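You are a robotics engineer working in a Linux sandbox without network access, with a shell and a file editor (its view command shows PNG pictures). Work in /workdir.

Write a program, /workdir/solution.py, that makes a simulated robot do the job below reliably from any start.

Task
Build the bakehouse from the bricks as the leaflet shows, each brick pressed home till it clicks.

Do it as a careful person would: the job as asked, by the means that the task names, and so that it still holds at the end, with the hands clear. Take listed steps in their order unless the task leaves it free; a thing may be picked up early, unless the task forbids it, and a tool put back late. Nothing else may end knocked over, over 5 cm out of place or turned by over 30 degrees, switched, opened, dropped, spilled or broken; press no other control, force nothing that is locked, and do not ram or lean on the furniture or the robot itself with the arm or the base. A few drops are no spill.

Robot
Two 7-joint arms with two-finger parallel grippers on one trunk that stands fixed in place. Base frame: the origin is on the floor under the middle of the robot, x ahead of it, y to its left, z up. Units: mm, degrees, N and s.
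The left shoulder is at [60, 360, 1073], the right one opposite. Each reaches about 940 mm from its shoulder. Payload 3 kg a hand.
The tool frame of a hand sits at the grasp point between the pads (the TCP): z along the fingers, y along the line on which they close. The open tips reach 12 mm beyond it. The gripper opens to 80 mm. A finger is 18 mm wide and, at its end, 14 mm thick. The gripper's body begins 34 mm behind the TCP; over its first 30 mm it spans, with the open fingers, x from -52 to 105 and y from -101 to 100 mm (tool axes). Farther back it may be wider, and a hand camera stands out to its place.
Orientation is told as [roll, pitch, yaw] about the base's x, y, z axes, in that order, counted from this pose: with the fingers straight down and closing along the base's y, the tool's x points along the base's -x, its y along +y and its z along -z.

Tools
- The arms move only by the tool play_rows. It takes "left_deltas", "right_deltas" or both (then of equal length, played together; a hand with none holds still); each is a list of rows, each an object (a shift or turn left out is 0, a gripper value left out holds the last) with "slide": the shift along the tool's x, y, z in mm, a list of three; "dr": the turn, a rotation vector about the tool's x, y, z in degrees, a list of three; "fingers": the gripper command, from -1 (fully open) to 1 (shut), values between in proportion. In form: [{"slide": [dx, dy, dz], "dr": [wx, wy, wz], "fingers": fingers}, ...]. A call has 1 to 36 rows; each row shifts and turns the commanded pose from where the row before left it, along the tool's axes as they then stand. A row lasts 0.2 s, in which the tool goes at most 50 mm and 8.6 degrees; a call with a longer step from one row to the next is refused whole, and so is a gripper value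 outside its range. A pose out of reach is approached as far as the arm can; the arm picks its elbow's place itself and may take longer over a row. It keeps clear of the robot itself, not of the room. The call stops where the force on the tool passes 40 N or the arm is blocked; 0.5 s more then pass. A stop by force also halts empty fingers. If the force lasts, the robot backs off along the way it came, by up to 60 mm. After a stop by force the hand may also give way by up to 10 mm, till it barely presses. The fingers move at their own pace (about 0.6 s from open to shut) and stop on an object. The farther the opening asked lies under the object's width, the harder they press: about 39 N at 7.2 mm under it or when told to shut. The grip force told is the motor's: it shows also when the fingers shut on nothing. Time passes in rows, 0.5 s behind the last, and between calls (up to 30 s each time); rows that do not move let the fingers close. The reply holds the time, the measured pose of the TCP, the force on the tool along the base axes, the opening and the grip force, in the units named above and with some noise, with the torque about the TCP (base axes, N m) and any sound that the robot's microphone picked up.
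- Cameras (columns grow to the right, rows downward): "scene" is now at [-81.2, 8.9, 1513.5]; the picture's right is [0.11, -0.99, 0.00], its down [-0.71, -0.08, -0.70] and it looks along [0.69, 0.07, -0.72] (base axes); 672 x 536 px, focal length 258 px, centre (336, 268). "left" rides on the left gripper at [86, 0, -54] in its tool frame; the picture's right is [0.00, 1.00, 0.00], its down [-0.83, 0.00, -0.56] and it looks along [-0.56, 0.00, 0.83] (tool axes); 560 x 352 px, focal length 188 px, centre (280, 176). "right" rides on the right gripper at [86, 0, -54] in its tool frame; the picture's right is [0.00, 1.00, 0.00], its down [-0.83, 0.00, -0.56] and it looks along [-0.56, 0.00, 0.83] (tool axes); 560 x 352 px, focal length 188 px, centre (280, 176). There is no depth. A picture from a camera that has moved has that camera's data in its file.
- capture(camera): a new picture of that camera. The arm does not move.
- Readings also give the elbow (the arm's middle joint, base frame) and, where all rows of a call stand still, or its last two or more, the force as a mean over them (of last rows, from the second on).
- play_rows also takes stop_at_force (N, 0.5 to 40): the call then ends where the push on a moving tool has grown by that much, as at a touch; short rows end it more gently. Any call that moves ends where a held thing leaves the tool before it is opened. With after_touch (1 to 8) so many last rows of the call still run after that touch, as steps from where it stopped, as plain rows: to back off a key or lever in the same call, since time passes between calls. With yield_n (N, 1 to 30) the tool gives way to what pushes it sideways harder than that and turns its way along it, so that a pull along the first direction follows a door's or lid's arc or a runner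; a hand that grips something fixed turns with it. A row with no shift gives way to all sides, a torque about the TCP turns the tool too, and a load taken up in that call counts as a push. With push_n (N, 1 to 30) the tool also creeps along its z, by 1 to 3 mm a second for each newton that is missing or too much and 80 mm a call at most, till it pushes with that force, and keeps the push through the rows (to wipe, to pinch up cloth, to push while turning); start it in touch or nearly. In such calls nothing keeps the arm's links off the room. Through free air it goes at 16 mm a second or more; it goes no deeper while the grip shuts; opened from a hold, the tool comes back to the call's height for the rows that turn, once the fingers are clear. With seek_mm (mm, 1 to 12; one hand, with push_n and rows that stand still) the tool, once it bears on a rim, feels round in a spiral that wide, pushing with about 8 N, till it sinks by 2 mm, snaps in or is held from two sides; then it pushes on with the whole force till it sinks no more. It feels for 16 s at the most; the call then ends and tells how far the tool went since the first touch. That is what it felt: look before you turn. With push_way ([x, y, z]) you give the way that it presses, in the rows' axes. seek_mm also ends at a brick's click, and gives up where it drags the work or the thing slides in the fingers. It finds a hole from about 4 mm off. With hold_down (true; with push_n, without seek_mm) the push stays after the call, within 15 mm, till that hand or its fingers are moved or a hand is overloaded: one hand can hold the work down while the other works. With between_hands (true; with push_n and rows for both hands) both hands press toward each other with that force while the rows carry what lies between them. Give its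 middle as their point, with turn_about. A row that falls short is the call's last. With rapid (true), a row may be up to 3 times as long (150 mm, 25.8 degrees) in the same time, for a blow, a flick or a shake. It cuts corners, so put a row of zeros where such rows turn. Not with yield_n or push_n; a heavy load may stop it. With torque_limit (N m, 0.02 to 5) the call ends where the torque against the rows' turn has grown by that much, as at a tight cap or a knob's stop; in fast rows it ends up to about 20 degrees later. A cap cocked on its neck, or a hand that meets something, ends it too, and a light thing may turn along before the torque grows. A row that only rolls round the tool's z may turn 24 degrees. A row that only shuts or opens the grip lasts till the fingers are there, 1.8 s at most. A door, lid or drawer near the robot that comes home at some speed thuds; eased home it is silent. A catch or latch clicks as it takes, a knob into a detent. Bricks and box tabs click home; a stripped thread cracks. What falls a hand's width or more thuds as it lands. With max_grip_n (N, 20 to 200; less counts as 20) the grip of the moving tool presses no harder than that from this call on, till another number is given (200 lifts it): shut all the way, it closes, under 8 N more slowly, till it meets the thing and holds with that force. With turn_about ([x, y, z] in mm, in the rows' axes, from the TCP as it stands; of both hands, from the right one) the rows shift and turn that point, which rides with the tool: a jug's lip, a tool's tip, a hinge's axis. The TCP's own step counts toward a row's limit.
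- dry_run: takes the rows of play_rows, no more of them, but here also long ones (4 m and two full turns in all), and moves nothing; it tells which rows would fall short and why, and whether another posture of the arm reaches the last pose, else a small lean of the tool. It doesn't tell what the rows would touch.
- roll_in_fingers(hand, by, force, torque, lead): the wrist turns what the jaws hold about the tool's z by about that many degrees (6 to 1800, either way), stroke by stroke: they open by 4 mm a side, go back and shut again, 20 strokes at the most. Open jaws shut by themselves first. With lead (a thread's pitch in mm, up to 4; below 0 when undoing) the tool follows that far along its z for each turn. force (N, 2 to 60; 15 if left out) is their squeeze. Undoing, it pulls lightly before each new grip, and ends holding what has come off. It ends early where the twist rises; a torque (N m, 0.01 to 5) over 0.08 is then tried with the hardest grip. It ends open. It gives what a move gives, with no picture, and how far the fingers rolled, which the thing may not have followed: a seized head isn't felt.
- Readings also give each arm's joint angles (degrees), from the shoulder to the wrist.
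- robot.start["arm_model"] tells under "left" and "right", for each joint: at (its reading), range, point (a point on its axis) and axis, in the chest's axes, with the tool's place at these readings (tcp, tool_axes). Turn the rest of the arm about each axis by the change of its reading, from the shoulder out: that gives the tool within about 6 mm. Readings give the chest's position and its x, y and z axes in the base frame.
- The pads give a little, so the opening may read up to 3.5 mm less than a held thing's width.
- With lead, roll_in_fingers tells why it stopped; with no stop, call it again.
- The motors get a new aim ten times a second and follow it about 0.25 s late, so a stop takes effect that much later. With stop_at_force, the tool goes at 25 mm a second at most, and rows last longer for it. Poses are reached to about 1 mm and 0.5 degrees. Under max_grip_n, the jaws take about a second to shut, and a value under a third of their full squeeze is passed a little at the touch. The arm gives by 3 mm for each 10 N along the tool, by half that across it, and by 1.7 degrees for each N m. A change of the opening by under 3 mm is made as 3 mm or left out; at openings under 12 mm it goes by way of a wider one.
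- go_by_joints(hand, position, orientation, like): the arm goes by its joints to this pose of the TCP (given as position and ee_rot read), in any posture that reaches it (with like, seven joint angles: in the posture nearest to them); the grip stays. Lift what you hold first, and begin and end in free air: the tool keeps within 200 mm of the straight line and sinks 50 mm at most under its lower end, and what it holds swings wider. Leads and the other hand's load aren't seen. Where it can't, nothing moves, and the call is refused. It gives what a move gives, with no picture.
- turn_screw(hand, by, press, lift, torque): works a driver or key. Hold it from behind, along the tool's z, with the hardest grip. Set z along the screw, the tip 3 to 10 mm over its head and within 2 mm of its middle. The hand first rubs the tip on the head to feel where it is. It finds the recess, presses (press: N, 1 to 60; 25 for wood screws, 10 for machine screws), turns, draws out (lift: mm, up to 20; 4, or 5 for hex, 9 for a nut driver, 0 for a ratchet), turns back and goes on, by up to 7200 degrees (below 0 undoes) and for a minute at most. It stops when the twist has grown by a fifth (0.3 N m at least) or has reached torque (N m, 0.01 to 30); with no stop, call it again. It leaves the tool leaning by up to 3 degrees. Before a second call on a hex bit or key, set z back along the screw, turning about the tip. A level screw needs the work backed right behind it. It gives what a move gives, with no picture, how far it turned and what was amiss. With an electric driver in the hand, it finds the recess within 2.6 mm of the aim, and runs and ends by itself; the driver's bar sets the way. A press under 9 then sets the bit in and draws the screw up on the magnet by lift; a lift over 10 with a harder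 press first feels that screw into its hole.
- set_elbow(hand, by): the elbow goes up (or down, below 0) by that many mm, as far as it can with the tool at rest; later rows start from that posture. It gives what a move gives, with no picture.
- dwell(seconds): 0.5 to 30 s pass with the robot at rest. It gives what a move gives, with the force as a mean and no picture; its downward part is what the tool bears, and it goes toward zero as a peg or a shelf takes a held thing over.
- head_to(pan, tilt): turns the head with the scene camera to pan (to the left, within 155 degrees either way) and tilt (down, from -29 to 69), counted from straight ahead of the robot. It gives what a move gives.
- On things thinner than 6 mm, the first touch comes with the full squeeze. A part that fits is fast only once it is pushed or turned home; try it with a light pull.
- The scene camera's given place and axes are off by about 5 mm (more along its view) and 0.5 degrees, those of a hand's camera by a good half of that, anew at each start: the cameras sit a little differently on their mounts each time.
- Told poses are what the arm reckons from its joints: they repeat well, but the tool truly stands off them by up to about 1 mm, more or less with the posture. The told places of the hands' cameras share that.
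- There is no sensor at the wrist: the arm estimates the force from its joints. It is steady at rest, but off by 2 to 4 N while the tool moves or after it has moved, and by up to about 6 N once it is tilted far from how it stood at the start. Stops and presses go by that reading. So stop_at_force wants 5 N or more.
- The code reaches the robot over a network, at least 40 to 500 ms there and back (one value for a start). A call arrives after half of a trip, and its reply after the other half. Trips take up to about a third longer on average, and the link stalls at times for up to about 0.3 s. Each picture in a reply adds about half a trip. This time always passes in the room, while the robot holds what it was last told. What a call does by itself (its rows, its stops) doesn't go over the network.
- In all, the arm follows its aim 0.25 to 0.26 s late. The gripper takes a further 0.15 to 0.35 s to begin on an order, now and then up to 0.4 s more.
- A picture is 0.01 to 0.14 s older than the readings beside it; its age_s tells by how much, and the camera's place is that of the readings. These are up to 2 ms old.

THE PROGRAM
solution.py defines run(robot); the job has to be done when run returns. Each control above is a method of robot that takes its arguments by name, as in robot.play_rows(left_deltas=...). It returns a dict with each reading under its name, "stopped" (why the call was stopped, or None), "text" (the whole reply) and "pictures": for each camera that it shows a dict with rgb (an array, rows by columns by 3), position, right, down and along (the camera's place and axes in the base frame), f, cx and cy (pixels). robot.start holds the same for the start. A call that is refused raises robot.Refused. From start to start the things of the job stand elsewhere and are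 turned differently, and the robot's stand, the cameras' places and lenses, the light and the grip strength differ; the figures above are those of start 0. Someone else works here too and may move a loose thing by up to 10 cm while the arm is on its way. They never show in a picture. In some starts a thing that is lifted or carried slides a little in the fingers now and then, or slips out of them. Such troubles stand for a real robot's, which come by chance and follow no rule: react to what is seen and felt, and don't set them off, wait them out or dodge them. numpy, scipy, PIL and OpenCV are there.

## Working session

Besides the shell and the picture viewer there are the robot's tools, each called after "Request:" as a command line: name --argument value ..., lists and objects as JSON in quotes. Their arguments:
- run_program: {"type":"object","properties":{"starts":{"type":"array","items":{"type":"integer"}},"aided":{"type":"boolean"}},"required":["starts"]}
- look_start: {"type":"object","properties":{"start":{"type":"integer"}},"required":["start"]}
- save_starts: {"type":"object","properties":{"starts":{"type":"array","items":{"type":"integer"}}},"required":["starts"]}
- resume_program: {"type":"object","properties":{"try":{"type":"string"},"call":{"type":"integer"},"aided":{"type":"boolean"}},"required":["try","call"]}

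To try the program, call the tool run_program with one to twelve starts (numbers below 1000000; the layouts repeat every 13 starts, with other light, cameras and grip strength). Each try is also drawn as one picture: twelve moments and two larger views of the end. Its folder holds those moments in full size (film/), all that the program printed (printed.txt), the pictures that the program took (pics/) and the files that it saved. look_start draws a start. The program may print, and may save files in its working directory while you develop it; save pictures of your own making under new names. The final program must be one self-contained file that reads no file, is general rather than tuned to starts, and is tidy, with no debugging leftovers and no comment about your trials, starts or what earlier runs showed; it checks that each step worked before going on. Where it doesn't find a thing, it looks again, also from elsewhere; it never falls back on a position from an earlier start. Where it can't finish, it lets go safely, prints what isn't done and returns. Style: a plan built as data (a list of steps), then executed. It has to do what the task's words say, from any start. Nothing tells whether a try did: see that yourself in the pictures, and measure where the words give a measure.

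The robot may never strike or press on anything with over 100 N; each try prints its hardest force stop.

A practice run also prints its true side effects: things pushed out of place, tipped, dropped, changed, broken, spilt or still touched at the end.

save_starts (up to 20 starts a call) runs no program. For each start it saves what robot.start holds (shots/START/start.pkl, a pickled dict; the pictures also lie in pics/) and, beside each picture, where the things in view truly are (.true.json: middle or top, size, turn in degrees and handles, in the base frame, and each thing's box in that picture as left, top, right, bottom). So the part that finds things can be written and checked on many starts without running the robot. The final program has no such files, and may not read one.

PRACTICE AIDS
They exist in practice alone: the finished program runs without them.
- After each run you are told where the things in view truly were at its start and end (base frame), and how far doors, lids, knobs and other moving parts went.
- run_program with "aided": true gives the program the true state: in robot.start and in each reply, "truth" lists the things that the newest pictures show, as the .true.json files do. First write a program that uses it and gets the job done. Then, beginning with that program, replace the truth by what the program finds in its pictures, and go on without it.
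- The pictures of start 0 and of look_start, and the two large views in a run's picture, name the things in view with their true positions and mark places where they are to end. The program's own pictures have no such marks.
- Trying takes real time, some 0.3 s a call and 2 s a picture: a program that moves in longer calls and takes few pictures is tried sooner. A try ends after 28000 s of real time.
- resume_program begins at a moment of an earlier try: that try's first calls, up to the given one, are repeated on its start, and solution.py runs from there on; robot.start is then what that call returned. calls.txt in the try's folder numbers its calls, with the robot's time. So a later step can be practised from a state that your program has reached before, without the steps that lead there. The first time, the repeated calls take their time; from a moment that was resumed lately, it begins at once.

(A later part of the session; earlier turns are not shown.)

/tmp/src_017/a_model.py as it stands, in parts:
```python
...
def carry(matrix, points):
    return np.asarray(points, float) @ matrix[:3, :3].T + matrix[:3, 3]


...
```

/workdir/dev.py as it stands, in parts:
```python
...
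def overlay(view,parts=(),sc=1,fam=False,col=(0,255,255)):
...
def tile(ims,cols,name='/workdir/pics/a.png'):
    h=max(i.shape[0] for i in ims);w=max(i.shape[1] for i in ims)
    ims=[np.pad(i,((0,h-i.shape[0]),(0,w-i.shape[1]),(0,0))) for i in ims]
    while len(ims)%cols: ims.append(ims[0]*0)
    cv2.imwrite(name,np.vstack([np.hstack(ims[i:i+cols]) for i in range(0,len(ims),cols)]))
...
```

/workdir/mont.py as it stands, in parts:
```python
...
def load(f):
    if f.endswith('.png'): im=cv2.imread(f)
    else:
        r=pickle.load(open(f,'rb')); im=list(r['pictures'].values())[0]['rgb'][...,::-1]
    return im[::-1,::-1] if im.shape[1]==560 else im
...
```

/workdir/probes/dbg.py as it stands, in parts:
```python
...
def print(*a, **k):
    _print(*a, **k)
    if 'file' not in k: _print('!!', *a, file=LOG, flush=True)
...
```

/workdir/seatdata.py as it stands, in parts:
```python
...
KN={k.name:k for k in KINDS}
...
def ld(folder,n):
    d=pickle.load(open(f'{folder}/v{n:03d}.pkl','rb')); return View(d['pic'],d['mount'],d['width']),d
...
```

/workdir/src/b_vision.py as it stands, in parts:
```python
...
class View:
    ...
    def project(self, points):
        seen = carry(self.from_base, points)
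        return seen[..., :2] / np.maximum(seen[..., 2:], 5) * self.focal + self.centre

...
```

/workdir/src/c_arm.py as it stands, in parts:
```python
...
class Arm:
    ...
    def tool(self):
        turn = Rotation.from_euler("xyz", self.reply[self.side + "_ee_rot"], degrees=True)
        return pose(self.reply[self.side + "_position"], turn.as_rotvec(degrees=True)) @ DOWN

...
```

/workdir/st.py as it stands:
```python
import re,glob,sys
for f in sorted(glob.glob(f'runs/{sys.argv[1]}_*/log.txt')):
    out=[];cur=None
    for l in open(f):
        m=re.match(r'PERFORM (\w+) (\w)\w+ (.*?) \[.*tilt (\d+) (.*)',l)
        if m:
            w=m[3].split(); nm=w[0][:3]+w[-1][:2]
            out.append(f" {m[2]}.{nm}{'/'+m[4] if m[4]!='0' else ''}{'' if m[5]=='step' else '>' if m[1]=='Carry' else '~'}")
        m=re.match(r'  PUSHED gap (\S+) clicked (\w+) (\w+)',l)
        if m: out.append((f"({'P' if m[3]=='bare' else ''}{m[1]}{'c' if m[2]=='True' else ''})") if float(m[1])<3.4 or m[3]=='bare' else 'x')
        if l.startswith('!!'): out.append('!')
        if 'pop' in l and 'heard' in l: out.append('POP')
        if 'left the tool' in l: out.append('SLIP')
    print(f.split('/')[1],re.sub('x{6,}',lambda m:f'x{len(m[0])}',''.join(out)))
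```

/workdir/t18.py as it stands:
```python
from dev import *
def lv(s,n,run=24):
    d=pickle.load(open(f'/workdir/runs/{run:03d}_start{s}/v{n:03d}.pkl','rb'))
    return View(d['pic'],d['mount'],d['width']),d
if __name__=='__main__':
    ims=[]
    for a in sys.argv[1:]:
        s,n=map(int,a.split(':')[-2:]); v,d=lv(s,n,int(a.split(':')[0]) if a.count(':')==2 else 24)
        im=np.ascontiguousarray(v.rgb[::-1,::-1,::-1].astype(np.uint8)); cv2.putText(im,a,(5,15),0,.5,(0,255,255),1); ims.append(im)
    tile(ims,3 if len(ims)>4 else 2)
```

```bash
cd /workdir && grep -E "mount|TOUCH" runs/024_*/log.txt | cut -c10-200; sed -n 1,90p runs/024_start0/log.txt | grep -E "measure|look|mount|TOUCH" | cut -c1-150
```

```text
start0/log.txt:  mount [ 1.9   0.07 -5.15  0.01  0.17  0.03] target [666.48 221.49 739.12   0.     0.    -2.45] discord 0.99 6
start0/log.txt:  TOUCH left orange plate 739.8 seen 739.12
start0/log.txt:  mount [ 1.93  0.48 -5.71  0.08  0.16  0.03] target [666.48 221.43 739.79   0.     0.    -2.45] discord 0.99 6
start0/log.txt:  mount [-0.4   2.77 -0.41  0.18  0.02  0.12] target [ 714.14 -326.26  742.96    0.      0.     -0.81] discord 1.42 6
start0/log.txt:  TOUCH right black brick 739.9 seen 742.96
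start0/log.txt:  mount [-0.46  1.39  1.76  0.05  0.05  0.11] target [ 714.   -326.41  739.92    0.      0.     -0.81] discord 1.53 6
start1/log.txt:  mount [-0.87 -1.46  0.38  0.24  0.04  0.02] target [647.01 121.43 739.2    0.     0.   -36.82] discord 0.92 7
start1/log.txt:  TOUCH left orange plate 739.7 seen 739.2
start1/log.txt:  mount [-0.85 -1.14 -0.1   0.31  0.04  0.02] target [647.01 121.39 739.69   0.     0.   -36.82] discord 0.95 7
start1/log.txt:  mount [ 1.9   0.81  0.34  0.13  0.09 -0.01] target [ 782.23 -127.18  741.32    0.      0.    -70.53] discord 0.44 6
start1/log.txt:  TOUCH right green base plate 740.2 seen 741.32
start1/log.txt:  mount [ 1.89  0.01  1.28  0.01  0.09 -0.01] target [ 782.34 -127.17  740.22    0.      0.    -70.53] discord 0.5 6
start10/log.txt:  mount [-2.21  0.44 -6.04  0.01 -0.16 -0.03] target [796.46 140.33 739.15   0.     0.   -25.46] discord 0.88 6
start10/log.txt:  TOUCH left green base plate 740.0 seen 739.15
start10/log.txt:  mount [-2.21  1.08 -6.74  0.1  -0.16 -0.03] target [796.38 140.32 739.98   0.     0.   -25.46] discord 0.89 6
start10/log.txt:  mount [-1.15  2.96 -5.59  0.15  0.06 -0.01] target [598.25  44.14 740.32   0.     0.     5.62] discord 1.2 7
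start10/log.txt:  TOUCH right brown brick 739.9 seen 740.32
start10/log.txt:  mount [-1.17  2.75 -5.25  0.12  0.06 -0.01] target [598.28  44.16 739.91   0.     0.     5.62] discord 1.21 7
start11/log.txt:  mount [-1.15 -0.33  1.14 -0.07  0.    0.03] target [788.08 176.54 738.96   0.     0.    20.76] discord 0.85 6
start11/log.txt:  TOUCH left orange plate 730.8 seen 738.96
start11/log.txt:  mount [-1.1   0.61 -1.04  0.03  0.02  0.09] target [802.33 434.7  740.64   0.     0.    30.54] discord 0.75 6
start11/log.txt:  TOUCH left white arch 740.0 seen 740.64
start11/log.txt:  mount [-1.06  0.17 -0.46 -0.03  0.02  0.09] target [802.42 434.74 740.01   0.     0.    30.54] discord 0.76 6
start11/log.txt:  mount [ 0.09  4.18  8.78  0.09 -0.15 -0.06] target [ 691.23 -384.33  740.46    0.      0.    -48.09] discord 0.72 7
start11/log.txt:  TOUCH right white brick 739.6 seen 740.46
start11/log.txt:  mount [ 0.1   3.69  9.54  0.01 -0.15 -0.06] target [ 691.3  -384.39  739.62    0.      0.    -48.09] discord 0.74 7
start12/log.txt:  mount [-1.51 -3.64  3.69  0.19 -0.15 -0.  ] target [694.04 290.75 739.62   0.     0.    -1.75] discord 0.61 7
start12/log.txt:  TOUCH left white brick 739.5 seen 739.62
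start12/log.txt:  mount [-1.51 -3.74  3.8   0.17 -0.15 -0.  ] target [694.04 290.76 739.5    0.     0.    -1.74] discord 0.61 7
start12/log.txt:  mount [ 3.2  -2.31 -5.7   0.28 -0.01 -0.08] target [ 739.49 -308.94  739.34    0.      0.     -3.98] discord 0.76 7
start12/log.txt:  TOUCH right grey brick 739.9 seen 739.34
start12/log.txt:  mount [ 3.19 -1.93 -6.22  0.34 -0.01 -0.08] target [ 739.46 -308.92  739.89    0.      0.     -3.98] discord 0.77 7
start2/log.txt:  mount [-1.85 -0.48 -3.34  0.18  0.06  0.04] target [655.39  26.89 740.36   0.     0.    -6.63] discord 0.92 7
start2/log.txt:  TOUCH left white brick 740.1 seen 740.36
start2/log.txt:  mount [-1.84 -0.59 -3.12  0.16  0.06  0.04] target [655.4   26.87 740.1    0.     0.    -6.63] discord 0.91 7
start2/log.txt:  mount [ 0.43  0.23  3.81  0.01  0.06 -0.  ] target [ 727.18 -346.66  739.44    0.      0.     41.26] discord 1.28 7
start2/log.txt:  TOUCH right grey brick 739.8 seen 739.44
start2/log.txt:  mount [ 0.44  0.43  3.51  0.04  0.06 -0.  ] target [ 727.18 -346.64  739.79    0.      0.     41.26] discord 1.3 7
start3/log.txt:  mount [ 0.83 -0.94 -6.33  0.1  -0.17 -0.11] target [715.31   6.04 738.95   0.     0.    -6.23] discord 1.22 5
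start3/log.txt:  TOUCH left green base plate 739.8 seen 738.95
start3/log.txt:  mount [ 0.91 -0.37 -7.03  0.18 -0.17 -0.12] target [715.19   6.05 739.79   0.     0.    -6.22] discord 1.22 5
start3/log.txt:  mount [ 0.94  2.46 -5.93  0.19 -0.01 -0.09] target [ 721.72 -220.57  741.      0.      0.      2.06] discord 0.92 7
start3/log.txt:  TOUCH right white brick 739.9 seen 741.0
start3/log.txt:  mount [ 0.92  1.72 -4.94  0.07 -0.01 -0.08] target [ 721.77 -220.64  739.92    0.      0.      2.05] discord 0.97 7
start4/log.txt:  mount [-1.07 -0.32  0.43  0.32 -0.09 -0.06] target [710.65 375.77 741.02   0.     0.    73.23] discord 1.26 6
start4/log.txt:  TOUCH left white arch 740.4 seen 741.02
start4/log.txt:  mount [-1.06 -0.65  1.    0.24 -0.09 -0.06] target [710.62 375.75 740.41   0.     0.    73.23] discord 1.23 6
start4/log.txt:  mount [-1.9  -0.26  0.68  0.11  0.01  0.09] target [667.52 -59.33 740.87   0.     0.    15.04] discord 0.99 7
start4/log.txt:  TOUCH right brown brick 740.1 seen 740.87
start4/log.txt:  mount [-1.91 -0.69  1.42  0.04  0.01  0.1 ] target [667.56 -59.32 740.11   0.     0.    15.03] discord 1.0 7
start5/log.txt:  mount [-0.57  1.42  8.28  0.04  0.42  0.05] target [779.33  56.79 739.23   0.     0.   -80.67] discord 0.99 6
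start5/log.txt:  TOUCH left green base plate 740.2 seen 739.23
start5/log.txt:  mount [-0.54  2.06  7.44  0.11  0.42  0.05] target [779.27  56.84 740.19   0.     0.   -80.67] discord 1.02 6
start5/log.txt:  mount [-0.49  1.92  2.99  0.08 -0.04 -0.  ] target [ 689.95 -164.92  740.69    0.      0.      6.06] discord 1.18 7
start5/log.txt:  TOUCH right white brick 740.0 seen 740.69
start5/log.txt:  mount [-0.51  1.52  3.64  0.01 -0.04 -0.01] target [ 689.98 -164.92  740.01    0.      0.      6.06] discord 1.17 7
start6/log.txt:  mount [-0.01 -1.29 -2.38  0.15 -0.18 -0.02] target [714.52 184.66 739.84   0.     0.   -84.08] discord 1.08 7
start6/log.txt:  TOUCH left white arch 739.4 seen 739.84
start6/log.txt:  mount [ 0.02 -1.55 -1.98  0.1  -0.18 -0.02] target [714.57 184.69 739.41   0.     0.   -84.08] discord 1.07 7
start6/log.txt:  mount [-0.57  2.42 -4.06  0.08 -0.09 -0.04] target [ 685.56 -218.96  740.95    0.      0.      3.51] discord 0.92 7
start6/log.txt:  TOUCH right white brick 739.8 seen 740.95
start6/log.txt:  mount [-0.58  1.75 -3.   -0.03 -0.09 -0.04] target [ 685.65 -219.01  739.82    0.      0.      3.51] discord 0.99 7
start7/log.txt:  mount [-0.59  1.2  -0.6   0.2   0.04  0.09] target [770.78 208.8  740.     0.     0.    26.08] discord 1.58 6
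start7/log.txt:  mount [-0.12  0.21  1.45 -0.12 -0.14 -0.07] target [629.81 -95.1  738.84   0.     0.    36.39] discord 0.59 6
start7/log.txt:  TOUCH left orange plate 740.0 seen 738.84
start7/log.txt:  mount [-0.12  1.04  0.43  0.   -0.14 -0.07] target [629.7  -95.06 739.98   0.     0.    36.4 ] discord 0.65 6
start7/log.txt:  mount [-0.42 -2.49  3.79 -0.    0.17  0.1 ] target [630.17 -95.26 739.69   0.     0.    36.98] discord 0.46 6
start7/log.txt:  TOUCH right orange plate 740.0 seen 739.69
start7/log.txt:  mount [-0.41 -2.24  3.52  0.04  0.17  0.1 ] target [630.17 -95.24 739.99   0.     0.    36.98] discord 0.47 6
start8/log.txt:  mount [-0.24 -0.99 -0.12 -0.12 -0.25 -0.04] target [716.05 392.89 740.22   0.     0.    86.09] discord 1.21 6
start8/log.txt:  TOUCH left white arch 739.7 seen 740.22
start8/log.txt:  mount [-0.24 -1.27  0.35 -0.17 -0.25 -0.04] target [716.06 392.88 739.71   0.     0.    86.09] discord 1.18 6
start8/log.txt:  mount [-0.43  1.52  5.02  0.24 -0.01  0.05] target [ 809.18 -226.47  740.65    0.      0.    -10.77] discord 0.65 6
start8/log.txt:  TOUCH right red brick 740.0 seen 740.65
start8/log.txt:  mount [-0.45  1.13  5.59  0.19 -0.    0.05] target [ 809.23 -226.48  740.01    0.      0.    -10.77] discord 0.68 6
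  measure green base plate [ 750.41 -211.25  732.64    0.      0.     83.07] 0.29
  measure green base plate [ 741.18 -202.84  740.23    0.      0.     83.39] 0.3
  look v000 c4 left at [689.9 443.9 910.5] -172 t 14.6 cpu 4 J [-13, 23, -2, 127, -41, -6, -144]
  look v001 c6 left at [689.3 274.5 911.3] 172 t 18.4 cpu 5 J [2, 23, -2, 127, -45, -6, -140]
  look v002 c8 left at [692.2 103.5 911.4] 158 t 22.8 cpu 6 J [9, 29, 8, 117, -42, 0, -145]
  look v003 c10 left at [675.3 218.2 812.7] 162 t 28.7 cpu 8 J [-12, 39, 26, 107, -27, 39, -168]
  measure orange plate [665.02 224.35 736.06  -0.09  -0.2   -2.48] 0.28
  look v004 c12 left at [633.9 200.4 835.2] -148 t 32.9 cpu 9 J [29, 27, -14, 124, -60, 19, -74]
  measure orange plate [664.79 223.49 734.3   -0.06  -0.1   -2.29] 0.32
  look v005 c14 left at [668.7 230.3 813.9] -103 t 36.9 cpu 9 J [7, 34, 5, 110, -5, 36, -88]
  measure orange plate [663.42 219.27 734.51  -0.04   0.11  -2.38] 0.32
  look v006 c16 left at [686.9 188.7 835.5] -58 t 40.9 cpu 10 J [27, 50, -10, 78, -11, 77, -34]
  measure orange plate [664.63 220.   733.65   0.09   0.09  -2.36] 0.31
  look v007 c18 left at [656.6 223.  814.2] -13 t 44.9 cpu 10 J [24, 34, -11, 113, 11, 35, -7]
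  measure orange plate [670.36 217.95 733.08  -0.31  -0.43  -2.68] 0.31
  look v008 c20 left at [664.8 211.7 812.9] 82 t 49.7 cpu 10 J [42, 39, -29, 109, 29, 39, 77]
  measure orange plate [669.04 224.01 735.22   0.17   0.17  -2.61] 0.3
  mount [ 1.9   0.07 -5.15  0.01  0.17  0.03] target [666.48 221.49 739.12   0.     0.    -2.45] discord 0.99 6
  TOUCH left orange plate 739.8 seen 739.12
  mount [ 1.93  0.48 -5.71  0.08  0.16  0.03] target [666.48 221.43 739.79   0.     0.    -2.45] discord 0.99 6
  look v009 c26 right at [ 690.1 -444.7  911.9] 172 t 68.3 cpu 11 J [-12, 23, -2, 127, -43, -7, -142]
  look v010 c28 right at [ 690.9 -275.6  911.6] -173 t 72.4 cpu 12 J [4, 23, -3, 126, -47, -6, -138]
  look v011 c30 right at [ 693.3 -104.8  911.1] -158 t 76.2 cpu 12 J [10, 29, 7, 117, -43, -1, -144]
  look v012 c32 right at [ 678.2 -337.2  834.2] -178 t 81.1 cpu 13 J [3, 32, -9, 126, -46, -10, -138]
  measure black brick None
  look v013 c34 right at [ 727.2 -333.5  812.1] -173 t 84.5 cpu 14 J [-21, 45, 26, 98, -27, 44, -169]
  measure black brick [ 716.23 -326.38  741.98    0.03    0.33   -0.31] 0.43
  look v014 c36 right at [ 688.4 -308.8  834.4] 137 t 88.8 cpu 14 J [16, 31, -12, 117, -55, 20, -79]
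  measure black brick [ 716.43 -328.88  747.23   -0.13    0.1     1.69] 0.8
  look v015 c38 right at [ 717.4 -345.2  812. ] 92 t 92.8 cpu 15 J [-5, 40, 7, 102, -7, 39, -86]
  measure black brick [ 713.54 -329.65  742.92    0.77   -0.35   -1.54] 0.53
  look v016 c40 right at [ 743.2 -307.1  834.2] 47 t 96.8 cpu 15 J [15, 58, -9, 63, -11, 83, -35]
  measure black brick [ 712.54 -327.14  743.63   -0.38    0.1    -1.78] 0.72
  look v017 c42 right at [ 707.1 -336.3  812. ] 2 t 101.0 cpu 15 J [12, 38, -10, 104, 10, 38, -6]
  measure black brick [ 712.66 -325.94  740.1    -0.49   -0.28   -0.91] 0.32
  look v018 c44 right at [ 717.5 -325.4  812. ] -93 t 106.0 cpu 16 J [28, 44, -27, 100, 27, 42, 79]
  measure black brick [ 714.17 -325.03  739.92   -0.56   -0.1    -0.58] 0.22
  mount [-0.4   2.77 -0.41  0.18  0.02  0.12] target [ 714.14 -326.26  742.96    0.      0.     -0.81] discord 1.42 6
  TOUCH right black brick 739.9 seen 742.96
  mount [-0.46  1.39  1.76  0.05  0.05  0.11] target [ 714.   -326.41  739.92    0.      0.     -0.81] discord 1.53 6
  look v019 c50 right at [ 705.3 -211.   939.5] -167 t 131.8 cpu 24 J [-6, 23, 14, 122, -44, 1, -145]
  measure green base plate [ 746.15 -204.67  742.26   -0.37    0.58   83.47] 0.68
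  look v020 c52 right at [ 611.4 -233.1  809.5] 35 t 140.2 cpu 25 J [18, 28, -5, 123, 5, 29, -25]
  look v021 c57 right at [ 611.  -234.6  790.6] 36 t 149.2 cpu 26 J [17, 30, -4, 123, 5, 26, -27]
  look v022 c59 right at [ 597.  -377.6  785.2] 36 t 152.6 cpu 26 J [3, 28, -4, 129, 6, 23, -42]
  look v023 c65 right at [643.2 -69.4 813.4] 54 t 164.5 cpu 27 J [25, 38, 2, 103, -2, 38, -27]
  look v024 c70 right at [642.8 -72.3 793.5] 56 t 173.0 cpu 28 J [26, 40, 1, 103, -1, 37, -29]
  look v025 c72 right at [596.9  42.1 788.5] 56 t 176.5 cpu 28 J [35, 44, 2, 97, -2, 39, -18]
  look v026 c78 right at [ 746.3 -205.7  818.1] 54 t 188.6 cpu 29 J [12, 46, 0, 89, -1, 46, -40]
  measure green base plate [ 744.49 -206.62  742.28    0.01    0.22   83.36] 0.39
  look v027 c85 right at [ 645.1 -184.5  939.9] -163 t 208.9 cpu 31 J [-2, 17, 10, 131, -54, -3, -134]
  measure green base plate [ 649.59 -184.81  741.71    0.23    0.73   83.73] 0.78
  look v028 c88 left at [680.6 219.9 810.6] -2 t 220.6 cpu 32 J [28, 45, -19, 92, 19, 62, -1]
  look v029 c93 left at [666.  221.8 791.5] -2 t 229.7 cpu 33 J [29, 45, -20, 96, 20, 58, -2]
  look v030 c95 left at [ 633.4 -198.4  793.6] 174 t 237.0 cpu 33 J [39, 63, 10, 65, -26, 43, -126]
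  measure green base plate [ 648.32 -184.51  738.81   -0.29   -0.51   83.24] 0.54
```

```bash
cd /workdir && sed -n 517,537p runs/024_start0/log.txt | cut -c1-250; python t18.py 0:105 0:109 0:112 0:118 0:119 0:120
```

```text
 PRESS right [-16.   16.  106.3]
  look v106 c579 right at [ 631.4 -198.3  902.3] 83 t 1255.9 cpu 105 J [19, 21, -3, 118, 1, 42, -68] TILTED [('white two-by-six arch ', [631.0, -198.0, 779.0], 2), ('white two-by-two brick', [627.0, -229.0, 799.0], 2), ('white two-by-two brick', [634
  measure green base plate [ 646.8  -185.84  744.     -0.67    1.54   84.1 ] 0.61
   play c580 r 5  at [ 629.1 -199.3  868.8] off [-0.8   0.22 -2.65  0.1   0.3  -0.09] F [-2.0, 1.1, -0.4] w 0.0  
   play c582 r 6 {'stop_at_force': 7} at [ 629.3 -200.6  851.9] off [ 0.48 -0.11 -0.25 -0.1  -0.2  -0.09] F [-2.8, 2.1, 2.9] w 0.0  
   bear c583 r 8  at [ 629.1 -201.7  847.3] off [ 0.87 -1.92 -7.95  0.3  -0.1  -0.09] F [-2.1, -1.0, 13.6] w 0.0  
   bear c584 r 5  at [ 629.  -202.6  846.3] off [  1.21  -3.44 -12.81   0.5   -0.2    0.01] F [-0.7, -3.7, 24.8] w 0.0  ['heard: click, click, click']
   bear c585 r 8  at [ 629.1 -200.5  846.6] off [ 0.4   0.1  -0.55 -0.1  -0.2  -0.09] F [-0.5, 0.4, 1.3] w 0.0  
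  PUSHED gap 0.45 clicked True bare
 PRESS right [-42.7  16.  106.3]
  look v107 c588 right at [ 626.4 -226.9  901.1] 84 t 1272.6 cpu 106 J [18, 19, -4, 120, 2, 41, -72]
  measure green base plate [ 646.76 -183.54  742.39    0.09    0.5    84.37] 0.59
   play c590 r 6 {'stop_at_force': 7} at [ 626.5 -224.8  851.7] off [ 0.35  0.12 -0.05 -0.1  -0.1   0.07] F [-1.4, -1.6, 0.0] w 0.0  
   bear c591 r 8  at [ 626.3 -225.2  846.2] off [ 0.14 -1.64 -6.57  0.3  -0.3   0.07] F [-2.8, -2.3, 13.6] w 0.0  
   bear c592 r 5  at [ 626.1 -225.4  845.9] off [ -0.14  -2.99 -13.15   0.6   -0.2    0.07] F [-3.6, -2.7, 26.1] w 0.0  
   bear c593 r 3  at [ 626.1 -225.4  845.9] off [ -0.15  -2.97 -13.45   0.6   -0.2    0.07] F [-3.4, -2.6, 26.0] w 0.0  
   bear c594 r 8  at [ 626.4 -225.2  846.2] off [ 0.76  0.18 -0.35  0.1   0.2   0.07] F [-0.6, -1.0, 3.6] w 0.0  
  PUSHED gap 0.05 clicked False bare
STATE c595 built 9 next red slope
  look v108 c597 right at [ 876.7 -134.2  817.8] -176 t 1293.6 cpu 109 J [17, 65, -7, 69, -45, 4, -123]
  examine red slope -> red slope [ 904.25 -138.07  744.77   -0.     -0.   -146.41] 0.46 | red two-by-three sloped br [905.0, -138.0, 752.0] -146.0
```

View /workdir/pics/a.png

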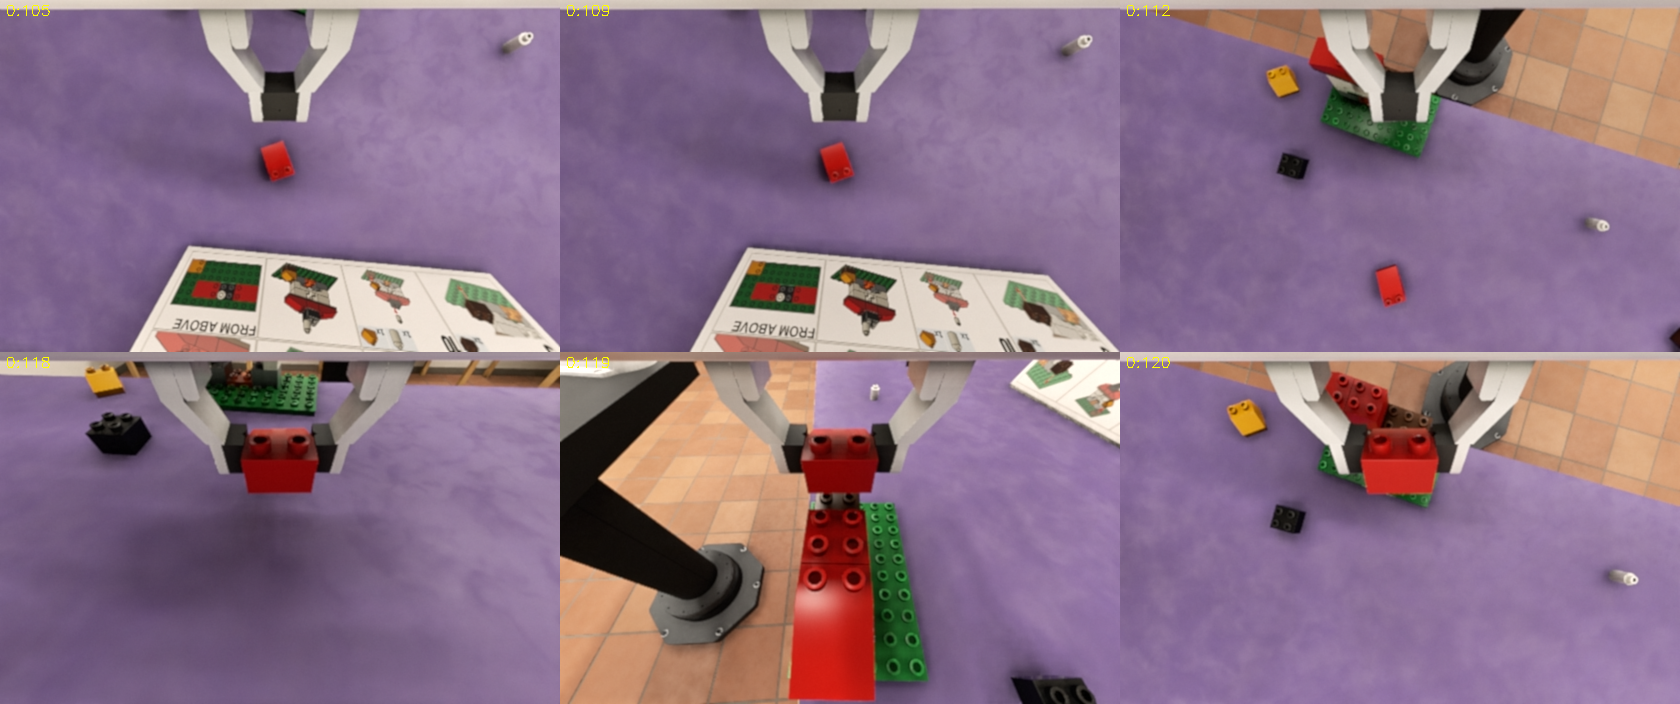

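```bash
cd /workdir && python st.py 024 | cut -c1-620; python t23.py 2>/dev/null | head -3; cat t23.py
```

```text
024_start0  r.yelsl> r.grebr> r.grepl~ l.orapl/15(1.9)(P0.05c) r.grebrx(0.2c)! l.grebr(-0.0c) r.whiarx(0.3c) r.whibr(-0.4c) l.whibr(-1.0c) l.lonpl/15(3.31)(P4.15)(P4.05)x7(-0.75c) r.redbr(2.0c)(P0.05) r.redslx7(-0.0c) r.redsl/45~! r.redsl/45~POP!(P0.45c)(P0.05) r.redsl/45~! r.redsl/45~! r.yelsl~ r.redsl/15> r.redsl! r.redsl! r.redsl! r.redsl!!!!!!
024_start1  r.orapl(2.1)(P0.35c) r.grebr(-0.0c) r.grebr/15(0.6c) l.whiar> r.whiar(-0.2c) r.whibr(0.1c) l.whibr/25> r.whibrxxx(-0.2c) l.lonpl> r.lonpl(0.2c) r.redbr(0.0c) r.redsl(0.7c) r.redsl(0.1c) r.blabr(-0.1c) r.brobr/15(-0.3c) r.whibrxxxx(-0.0c) r.yelsl/15(0.0c)
024_start10  l.redsl> l.brobr> r.whibr> l.grepl~ l.orapl(1.5)(P0.15c) r.grebr/15(-0.1c) r.grebr/15(-0.3c) r.whiar(-0.0c) r.whibr(0.0c) l.whibr(-0.1c) l.lonpl(2.6)(P0.15c) r.redbr(0.0c) l.redsl/15(2.3)(P4.15)(P4.35)(1.83)(P4.45)(P4.25)(-0.62c) r.redslx(-0.68c)! r.blabr/45~ r.blabr/35>!!!!!!!!!!!
024_start11  r.grebr> l.whibr> r.grepl~ l.orapl/15(1.7)(P0.4c) l.grebr(0.1c)!!!!!!!!!!!!!!!!!!!!
024_start12  l.blabr> l.redsl> l.grepl/25~ l.orapl(2.2)(P-0.3c) l.grebr(-0.1c) r.grebr(-0.0c) r.whiar/15> r.whiar(3.3)(P0.7c) r.whibrxx(0.0c) l.whibr(-0.3c) l.lonpl(0.3c) r.redbr(-0.0c) l.redsl(0.3c) r.redsl(0.3c) l.blabr(0.1c) l.brobr/15(-0.6c) l.whibr(-2.4)(P-0.2c) r.yelsl/15xx(0.4c)
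024_start2  r.grepl~ r.yelsl> r.grepl~ l.orapl/15(2.3)(P0.35c) r.grebr/15x8(-0.1c)!!! r.grebr(-0.1c) r.whiar/35~ r.whiarxx(0.4c) r.whibrxx(1.5c) r.whibr(-0.1c) l.lonpl/35> l.lonpl(0.3c) r.redbrSLIP!! r.redbrxx(-0.2c) r.redslx6(2.81c)(P0.05) r.redslSLIP!! r.redslx(0.2c) r.blabr(0.4c) l.brobr/15xxxx(0.9c) l.whibr/15(-4.53)POP(P0.25c)(P-0.05)(P0.15c) r.yelsl/15x9(1.8c)(P0.05)
024_start3  r.grebr> r.grepl~ l.orapl(2.9)(P-0.15c) r.grebr(0.2c) r.grebr(0.0c) l.whiar(-0.1c) r.whibr(-0.2c) l.whibr(-0.7c) l.lonpl(0.0c) r.redbr/15(-0.1c) r.redsl/35~! r.redsl/35~! r.redsl/35~! r.redsl/35~! r.redsl/35~ r.redsl(0.0c) r.redsl/15(-0.1c) r.blabrxxxx(-1.3c) r.brobr/15(-1.1c) l.whibr(-1.84c)(P0.15) r.yelsl/45~ r.yelsl/25> r.yelsl/15(-0.1c)
024_start4  r.redsl> r.grebr> r.redsl> r.brobr> r.redbr> l.grepl/25~ l.oraplSLIP!! l.orapl(2.1)(P0.35c) r.grebr(-0.1c) r.grebr(-0.1c) l.whiar(-0.1c) l.whibrx(-0.3c) r.whibr(-0.1c) l.lonpl/15SLIP!! l.lonpl/15(-0.1c) l.redbr(0.5c) r.redsl(2.3c)(P-0.15) r.redsl(0.1c) r.blabr(-0.1c) r.brobr/15(0.13c) l.whibr(-1.73c)(P0.15) r.yelsl/15! r.yelsl/15(-0.1c)
024_start5  l.redsl> r.whibr> l.grepl~ l.oraplx(0.5)(P-0.6c) r.grebr/15! r.grebr/15! r.grebr/15x12! r.grebr/15x12! r.grebr/15x12! r.grebrx12! r.grebrx12! r.grebrx12!!!!!!!!!!!!!!
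024_start6  r.grebr> r.grepl/35~ r.orapl(1.4)(P0.9c) r.grebr(0.1c) r.grebr(-0.0c) l.whiar(-0.0c) r.whibr(-0.1c) l.whibr/15(0.2c) l.lonpl(0.1c) r.redbr(0.5c) r.redsl(0.2c) r.redsl(-0.1c) r.blabrx6(0.5c) l.brobr> r.brobr/15(0.2c) l.whibr/15(-1.84c)(P0.0) r.yelsl/15(-0.3c)
024_start7  l.whiar> r.redsl> l.grepl/15~ l.orapl(1.6)(P0.0c) r.grebrxxx(0.2)(P1.0c)!! r.grebr(-0.6c) l.whiar(0.1c) r.whibrxxx(2.98)(P0.1c) l.whibr(0.2c) l.lonpl(0.5c) r.redbrxx(-0.0c) r.redsl(0.4c) r.redslx(P0.2) r.blabr/45> r.blabrx6(1.3c) l.brobr/15(-0.1c) l.whibr(-1.92)(P-0.1c) l.yelsl/15(-0.1c)
024_start8  l.brobr> l.grepl~ r.orapl(2.2)(P0.05c) r.grebr(-0.2c)! r.grebr/25> l.grebr(0.3c) l.whiar(0.3c) l.whibr(0.0c) l.whibr(0.1c) l.lonpl(0.7c) r.redbr(0.0c) r.redsl(0.7c) l.redslxx(0.5c) l.blabr/45~! l.blabr/15xx(0.3c) l.brobr/15(0.1c) l.whibr/15(-4.63)(P-0.05c) r.yelsl> l.yelsl/15(-0.1c)
from seatdata import *
ims=[]
for a in sys.argv[1:]:
    s,n=a.split(':'); v,d=ld(f'runs/024_start{s}',int(n)); kind=KN[d['load'][0]]; at=v.tool@d['load'][2]
    for parts in ([],[(kind,at)]):
        im=overlay(v,parts,3); c=v.project(carry(at,(0,0,10))).astype(int); c=(v.size-c)*3
        im=im[max(c[1]-170,0):c[1]+190,c[0]-200:c[0]+200].copy(); cv2.putText(im,a,(5,15),0,.5,(0,255,255),1); ims.append(im)
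tile(ims,4)
```

```bash
cd /workdir && grep -h -B3 -A7 "left the tool" runs/024_start[24]/log.txt | cut -c1-260; grep -l "left the" runs/0*/log.txt; grep -h "  load " runs/024_*/log.txt | awk '{gsub(/[\[\]]/,""); if ($4*$4>0.01) print}' | wc -l
```

```text
   play c658 r 1 {'max_grip_n': 200} at [ 803.  -405.8  758.7] off [-0.08 -0.08  0.25 -0.1  -0.    0.24] F [0.9, -1.1, 1.0] w 31.0  
  look v175 c660 right at [ 802.7 -406.6  793.6] -7 t 1513.6 cpu 148 J [28, 69, -49, 71, 53, 62, -19]
  load [-1.35  0.11 -0.    0.    0.    0.19] 0.63
   play c661 r 17  at [ 771.2 -315.4  860.8] off [212.1  -82.28   0.3   -0.09  -0.44  66.18] F [-1.1, -0.6, 0.8] w 0.0 stopped in row 7 (right hand): the held thing left the tool; the comma ['heard: thud', 'stopped in row 7 (right hand): the held thing left th
!! Trying again, since the right hand didn't get where it was sent.
  look v176 c664 right at [ 731.7 -317.5  915.4] -176 t 1523.4 cpu 148 J [6, 26, -1, 123, 4, -4, -183]
  look v177 c666 right at [ 797.  -420.2  789.3] -7 t 1531.4 cpu 149 J [28, 70, -50, 72, 54, 62, -21]
!! While recovering: the red brick has left the fingers.
  look v178 c669 right at [ 756.3 -416.5  914.9] 175 t 1540.0 cpu 149 J [0, 30, -3, 116, 17, -1, -194]
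MAP 739.95 [('white round brick', [797.0, 192.0], 0.98), ('red slope', [684.0, -424.0], 1.0), ('brown brick', [659.0, 265.0], 0.78), ('red slope', [603.0, -414.0], 0.73), ('black brick', [648.0, -506.0], 1.0), ('yellow slope', [690.0, -285.0], 1.0), ('red bric
STATE c669 built 7 next red brick
--
   play c813 r 1 {'max_grip_n': 200} at [ 598.9 -416.8  755.9] off [ 0.13  1.38 -0.45  0.    0.1  -0.06] F [1.0, -1.1, 1.2] w 31.0  
  look v191 c815 right at [ 598.1 -416.9  789.6] -179 t 1799.8 cpu 165 J [3, 28, -8, 128, 9, 24, -193]
  load [-0.06 -0.12  0.   -0.   -0.   -0.05] 0.74
   play c816 r 17  at [ 638.7 -307.7  857.9] off [166.13  52.01   0.69  -0.37   0.01 -54.84] F [0.1, -2.2, 0.3] w 0.0 stopped in row 8 (right hand): the held thing left the tool; the comma ['heard: thud', 'stopped in row 8 (right hand): the held thing left the
!! Trying again, since the right hand didn't get where it was sent.
  look v192 c819 right at [ 667.2 -304.6  915. ] -175 t 1807.1 cpu 166 J [6, 19, -4, 135, -13, -9, -168]
  look v193 c821 right at [ 611.7 -417.8  786.2] 151 t 1811.2 cpu 166 J [2, 30, -7, 125, 8, 25, -162]
!! While recovering: the red slope has left the fingers.
  look v194 c824 right at [ 666.6 -423.2  915.7] 174 t 1816.5 cpu 167 J [-7, 19, 0, 136, -7, -9, -174]
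MAP 739.95 [('white round brick', [797.0, 192.0], 0.98), ('brown brick', [659.0, 265.0], 0.78), ('black brick', [650.0, -503.0], 0.96), ('yellow slope', [690.0, -285.0], 1.0), ('red slope', [622.0, -340.0], 1.0)]
STATE c824 built 9 next red slope
--
   play c136 l 1 {'max_grip_n': 200} at [693.  166.  755.9] off [ 0.8  -0.12 -0.45  0.   -0.2   0.02] F [-2.4, 0.5, 0.9] w 30.9  
  look v040 c138 left at [693.1 166.5 790.4] -22 t 288.3 cpu 47 J [29, 43, -13, 100, 14, 38, -14]
  load [ 0.87  0.18 -0.   -0.   -0.    0.13] 0.57
   play c139 l 13  at [684.3  43.1 795.3] off [163.76   1.18  -1.57   0.13   0.44 -40.91] F [0.5, 2.6, 0.0] w 0.0 stopped in row 6 (left hand): the held thing left the tool; the comman ['stopped in row 6 (left hand): the held thing left the tool; the commanded
!! Trying again, since the left hand didn't get where it was sent.
  look v041 c142 left at [648.3  60.5 915.2] 153 t 297.1 cpu 47 J [14, 26, 7, 121, -48, -2, -139]
  look v042 c144 left at [689.  178.9 786.3] 8 t 305.9 cpu 48 J [34, 44, -20, 101, 22, 39, 10]
!! While recovering: the orange plate has left the fingers.
  look v043 c147 left at [650.5 190.3 915.6] 164 t 314.7 cpu 49 J [13, 20, -6, 129, -55, -8, -131]
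MAP 740.25 [('white brick', [757.0, 145.0], 1.0), ('white arch', [711.0, 377.0], 1.0), ('yellow slope', [687.0, -347.0], 1.0), ('white round brick', [610.0, 166.0], 1.0), ('grey brick', [836.0, -356.0], 1.0), ('black brick', [749.0, -412.0], 0.59), ('long brow
STATE c147 built 0 next orange plate
--
   play c310 l 1 {'max_grip_n': 200} at [883.3 360.8 755.6] off [-0.04 -0.39  0.07 -0.03 -0.1  -0.1 ] F [-0.3, 1.0, -0.4] w 30.9  
  look v070 c312 left at [883.4 360.7 791.2] -30 t 595.2 cpu 79 J [4, 69, -10, 54, 23, 46, -43]
  load [ 1.05  0.21 -0.    0.    0.   -0.03] 0.52
   play c313 l 19  at [828.6 236.9 852.9] off [-139.5   365.07   36.29    5.67    0.04   20.29] F [-1.6, -0.2, -0.1] w 0.0 stopped in row 7 (left hand): the held thing left the tool; the comman ['heard: thud', 'stopped in row 7 (left hand): the held thing left
!! Trying again, since the left hand didn't get where it was sent.
  look v071 c316 left at [789.1 242.6 915.5] 171 t 605.4 cpu 80 J [-2, 35, 9, 106, -28, 5, -158]
  look v072 c318 left at [794.1 360.1 785.7] -31 t 612.7 cpu 81 J [9, 51, -11, 89, 31, 30, -53]
!! While recovering: the long brown plate has left the fingers.
  look v073 c321 left at [754.1 360.2 915.9] 180 t 619.8 cpu 81 J [-8, 29, 5, 117, -26, -1, -158]
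MAP 740.25 [('yellow slope', [685.0, -347.0], 1.0), ('white round brick', [610.0, 166.0], 1.0), ('black brick', [749.0, -409.0], 0.81), ('red slope', [795.0, -300.0], 1.0), ('red slope', [630.0, -390.0], 1.0), ('brown brick', [615.0, -16.0], 1.0), ('red brick'
STATE c321 built 6 next long brown plate
runs/024_start2/log.txt
runs/024_start4/log.txt
41
```

```bash
cd /workdir && ls -la /tmp/rows19.pkl && python - <<'E'
import pickle,numpy as np
np.set_printoptions(precision=1,suppress=True,linewidth=200)
R=pickle.load(open('/tmp/rows19.pkl','rb'))
for k in sorted({r[2] for r in R}):
    for tl in (0,15,-15):
        S=[r for r in R if r[2]==k and abs(r[3]-tl)<4]
        if not S: continue
        g,f,x=(np.array([r[i][0]-r[4][0] for r in S]) for i in (5,6,7))
        print(f'{k:18s}{tl:4d} n{len(S):3d} grip {g.mean():5.2f}±{g.std():.2f} free {f.mean():5.2f}±{f.std():.2f} fix {x.mean():5.2f}±{x.std():.2f} avg {((g+f)/2).mean():5.2f}±{((g+f)/2).std():.2f} y {np.mean([r[6][1]-r[4][1] for r in S]):5.2f}±{np.std([r[6][1]-r[4][1] for r in S]):.2f} dz',np.percentile([r[11][2] for r in S],(0,50,100)),'tilt',np.percentile([r[11][4] for r in S],(0,50,100)))
E
```

```text
-rw-r--r-- 1 agent agent 57527 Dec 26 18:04 /tmp/rows19.pkl
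black brick          0 n  7 grip -0.56±0.74 free -0.66±0.46 fix  0.63±0.77 avg -0.61±0.57 y -0.11±0.43 dz [-1.8 -1.1  0.1] tilt [-0.2  0.5  0.9]
black brick        -15 n  1 grip -1.99±0.00 free -0.55±0.00 fix  1.17±0.00 avg -1.27±0.00 y  0.45±0.00 dz [-0.6 -0.6 -0.6] tilt [0.1 0.1 0.1]
brown brick         15 n  8 grip -0.92±0.67 free -0.50±0.49 fix  0.18±0.46 avg -0.71±0.54 y -0.07±0.48 dz [-3.6 -0.8 -0.4] tilt [-2.8  0.1  1. ]
grey brick           0 n 23 grip  0.23±0.57 free -0.15±0.45 fix  0.58±1.05 avg  0.04±0.48 y  0.02±0.46 dz [-2.6 -0.4  1.9] tilt [-1.2 -0.2  1. ]
grey brick          15 n  2 grip  0.86±1.09 free -0.18±0.43 fix -0.23±0.09 avg  0.34±0.76 y  0.21±0.28 dz [-0.2  0.2  0.5] tilt [-0.6 -0.2  0.1]
grey brick         -15 n  9 grip  0.82±0.42 free -0.33±0.50 fix  2.17±1.01 avg  0.24±0.35 y -0.07±0.22 dz [-1.2 -1.  -0.1] tilt [-0.4 -0.   1.1]
long brown plate     0 n  8 grip -0.20±0.49 free -0.45±0.32 fix -0.19±0.32 avg -0.33±0.37 y  0.15±0.15 dz [-1.  -0.3  0.5] tilt [-0.5 -0.1  0.1]
long brown plate   -15 n  4 grip -2.21±1.83 free -2.28±1.22 fix -2.21±0.96 avg -2.25±1.08 y -0.07±0.25 dz [-4.7 -0.4  0.4] tilt [-0.1  0.4  0.7]
orange plate         0 n  9 grip  0.54±0.97 free -0.19±0.50 fix -0.26±0.67 avg  0.17±0.56 y  0.14±0.34 dz [-0.4  0.   0.8] tilt [-1.1 -0.1  0.3]
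orange plate        15 n  3 grip -0.45±0.66 free -0.53±0.35 fix -0.20±0.33 avg -0.49±0.43 y -0.02±0.38 dz [-2.  -0.4  0.4] tilt [-1.1 -1.  -0.8]
red brick            0 n  9 grip  0.02±0.65 free -0.17±0.53 fix  0.61±0.59 avg -0.08±0.51 y -0.02±0.23 dz [-1.4 -0.5 -0.2] tilt [0.1 0.7 1.9]
red brick           15 n  1 grip -0.27±0.00 free  0.16±0.00 fix  0.52±0.00 avg -0.05±0.00 y -0.11±0.00 dz [-0.6 -0.6 -0.6] tilt [0.2 0.2 0.2]
red slope            0 n 17 grip -0.27±0.51 free -0.64±0.58 fix -0.32±1.01 avg -0.46±0.50 y -0.09±0.35 dz [-1.5 -0.4  1.5] tilt [-1.  -0.1  2.7]
red slope           15 n  4 grip -1.42±0.76 free -1.94±0.48 fix -1.77±0.47 avg -1.68±0.37 y  0.26±0.44 dz [-2.   0.3  0.6] tilt [-2.8 -2.1  0.3]
white arch           0 n 10 grip  0.09±0.55 free -0.00±0.27 fix  0.03±0.61 avg  0.04±0.38 y -0.12±0.31 dz [-1.3 -0.1  1.9] tilt [-0.2  0.   0.4]
white brick          0 n 19 grip  0.08±0.63 free -0.25±0.38 fix -0.40±0.89 avg -0.09±0.46 y -0.16±0.23 dz [-3.6 -0.1  1.9] tilt [-0.8  0.5  1.5]
white brick        -15 n  1 grip  0.26±0.00 free  0.26±0.00 fix  0.42±0.00 avg  0.26±0.00 y  0.15±0.00 dz [-0.1 -0.1 -0.1] tilt [0.3 0.3 0.3]
white round brick    0 n  4 grip  0.50±0.68 free -1.32±0.44 fix  0.23±0.30 avg -0.41±0.40 y  0.11±0.37 dz [-1.8 -1.  -0.9] tilt [1.7 3.3 4.3]
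white round brick   15 n  1 grip  0.05±0.00 free -2.96±0.00 fix -0.90±0.00 avg -1.46±0.00 y -0.32±0.00 dz [-3.6 -3.6 -3.6] tilt [4.1 4.1 4.1]
yellow slope        15 n  4 grip -0.02±0.59 free -0.17±0.27 fix -0.25±0.65 avg -0.09±0.40 y -0.14±0.43 dz [-0.4 -0.   1.2] tilt [-0.7 -0.4  0.3]
yellow slope       -15 n  5 grip  0.16±0.57 free -0.13±0.28 fix  0.91±0.60 avg  0.02±0.32 y -0.01±0.41 dz [-1.  -0.5 -0. ] tilt [-0.9  0.1  0.2]
```

```bash
cd /workdir && grep -A8 "PERFORM Carry .* white round" runs/024_start{1,4,12,7}/log.txt | grep -E "look|load" | cut -c1-110; cat > t27.py <<'E'
from seatdata import *
ims=[]
for a in sys.argv[1:]:
    s,n=a.split(':'); v,d=ld(f'runs/024_start{s}',int(n)); kind=KN[d['load'][0]]; at=v.tool@d['load'][2]
    for parts in ([],[(kind,at)]):
        im=overlay(v,parts,6); c=v.project(carry(at,(0,0,10))).astype(int); c=(v.size-c)*6
        im=im[max(c[1]-250,0):c[1]+250,c[0]-200:c[0]+200].copy(); cv2.putText(im,a,(5,15),0,.5,(0,255,255),1); ims.append(im)
tile(ims,4)
E
```

```text
runs/024_start1/log.txt-  look v079 c398 right at [581.2 153.8 793.6] 62 t 754.6 cpu 101 J [33, 55, 15, 78, -1
runs/024_start1/log.txt-  load [-0.51 -0.15 -0.    0.   -0.    0.  ] 0.62
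runs/024_start1/log.txt-  look v080 c400 right at [ 818.4 -191.9  900.3] 50 t 759.0 cpu 101 J [7, 55, 10, 59, 
runs/024_start1/log.txt-  load [-0.43  0.14  0.   -0.   -0.   -0.  ] 0.72
runs/024_start4/log.txt-  look v101 c467 left at [609.9 166.4 793.2] -98 t 868.4 cpu 107 J [30, 33, -10, 119, 
runs/024_start4/log.txt-  load [ 0.75  0.11  0.   -0.    0.   -0.  ] 0.57
runs/024_start4/log.txt-  look v102 c469 left at [ 679.6 -115.6  899.1] -92 t 872.1 cpu 107 J [42, 56, -9, 57,
runs/024_start4/log.txt-  load [ 0.99  0.24 -0.72 -0.03  2.47  0.  ] 0.48
runs/024_start12/log.txt-  look v083 c400 left at [838.2 276.5 792.4] 0 t 905.4 cpu 91 J [19, 69, -24, 53, 26,
runs/024_start12/log.txt-  load [-0.98 -0.27  0.   -0.    0.    0.  ] 0.6
runs/024_start12/log.txt-  look v084 c402 left at [731.8  37.3 898.4] -61 t 910.1 cpu 91 J [36, 47, -14, 74, 1
runs/024_start12/log.txt-  load [ 0.78 -0.13 -1.48  0.04  2.51 -0.  ] 0.56
runs/024_start7/log.txt-  look v156 c711 left at [579.1 244.6 794.3] -92 t 1535.8 cpu 150 J [51, 33, -35, 128,
runs/024_start7/log.txt-  load [ 1.77  0.19 -1.33  0.02  3.32 -0.  ] 0.6
runs/024_start7/log.txt-  look v157 c713 left at [651.4 127.  902.1] -52 t 1539.5 cpu 150 J [63, 36, -46, 108,
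runs/024_start7/log.txt-  load [ 2.86  0.16 -2.48  0.07  4.89 -0.  ] 0.56
```

```bash
cd /workdir && python t27.py 1:79 4:101 12:83 7:156
```

```text
(no output)
```

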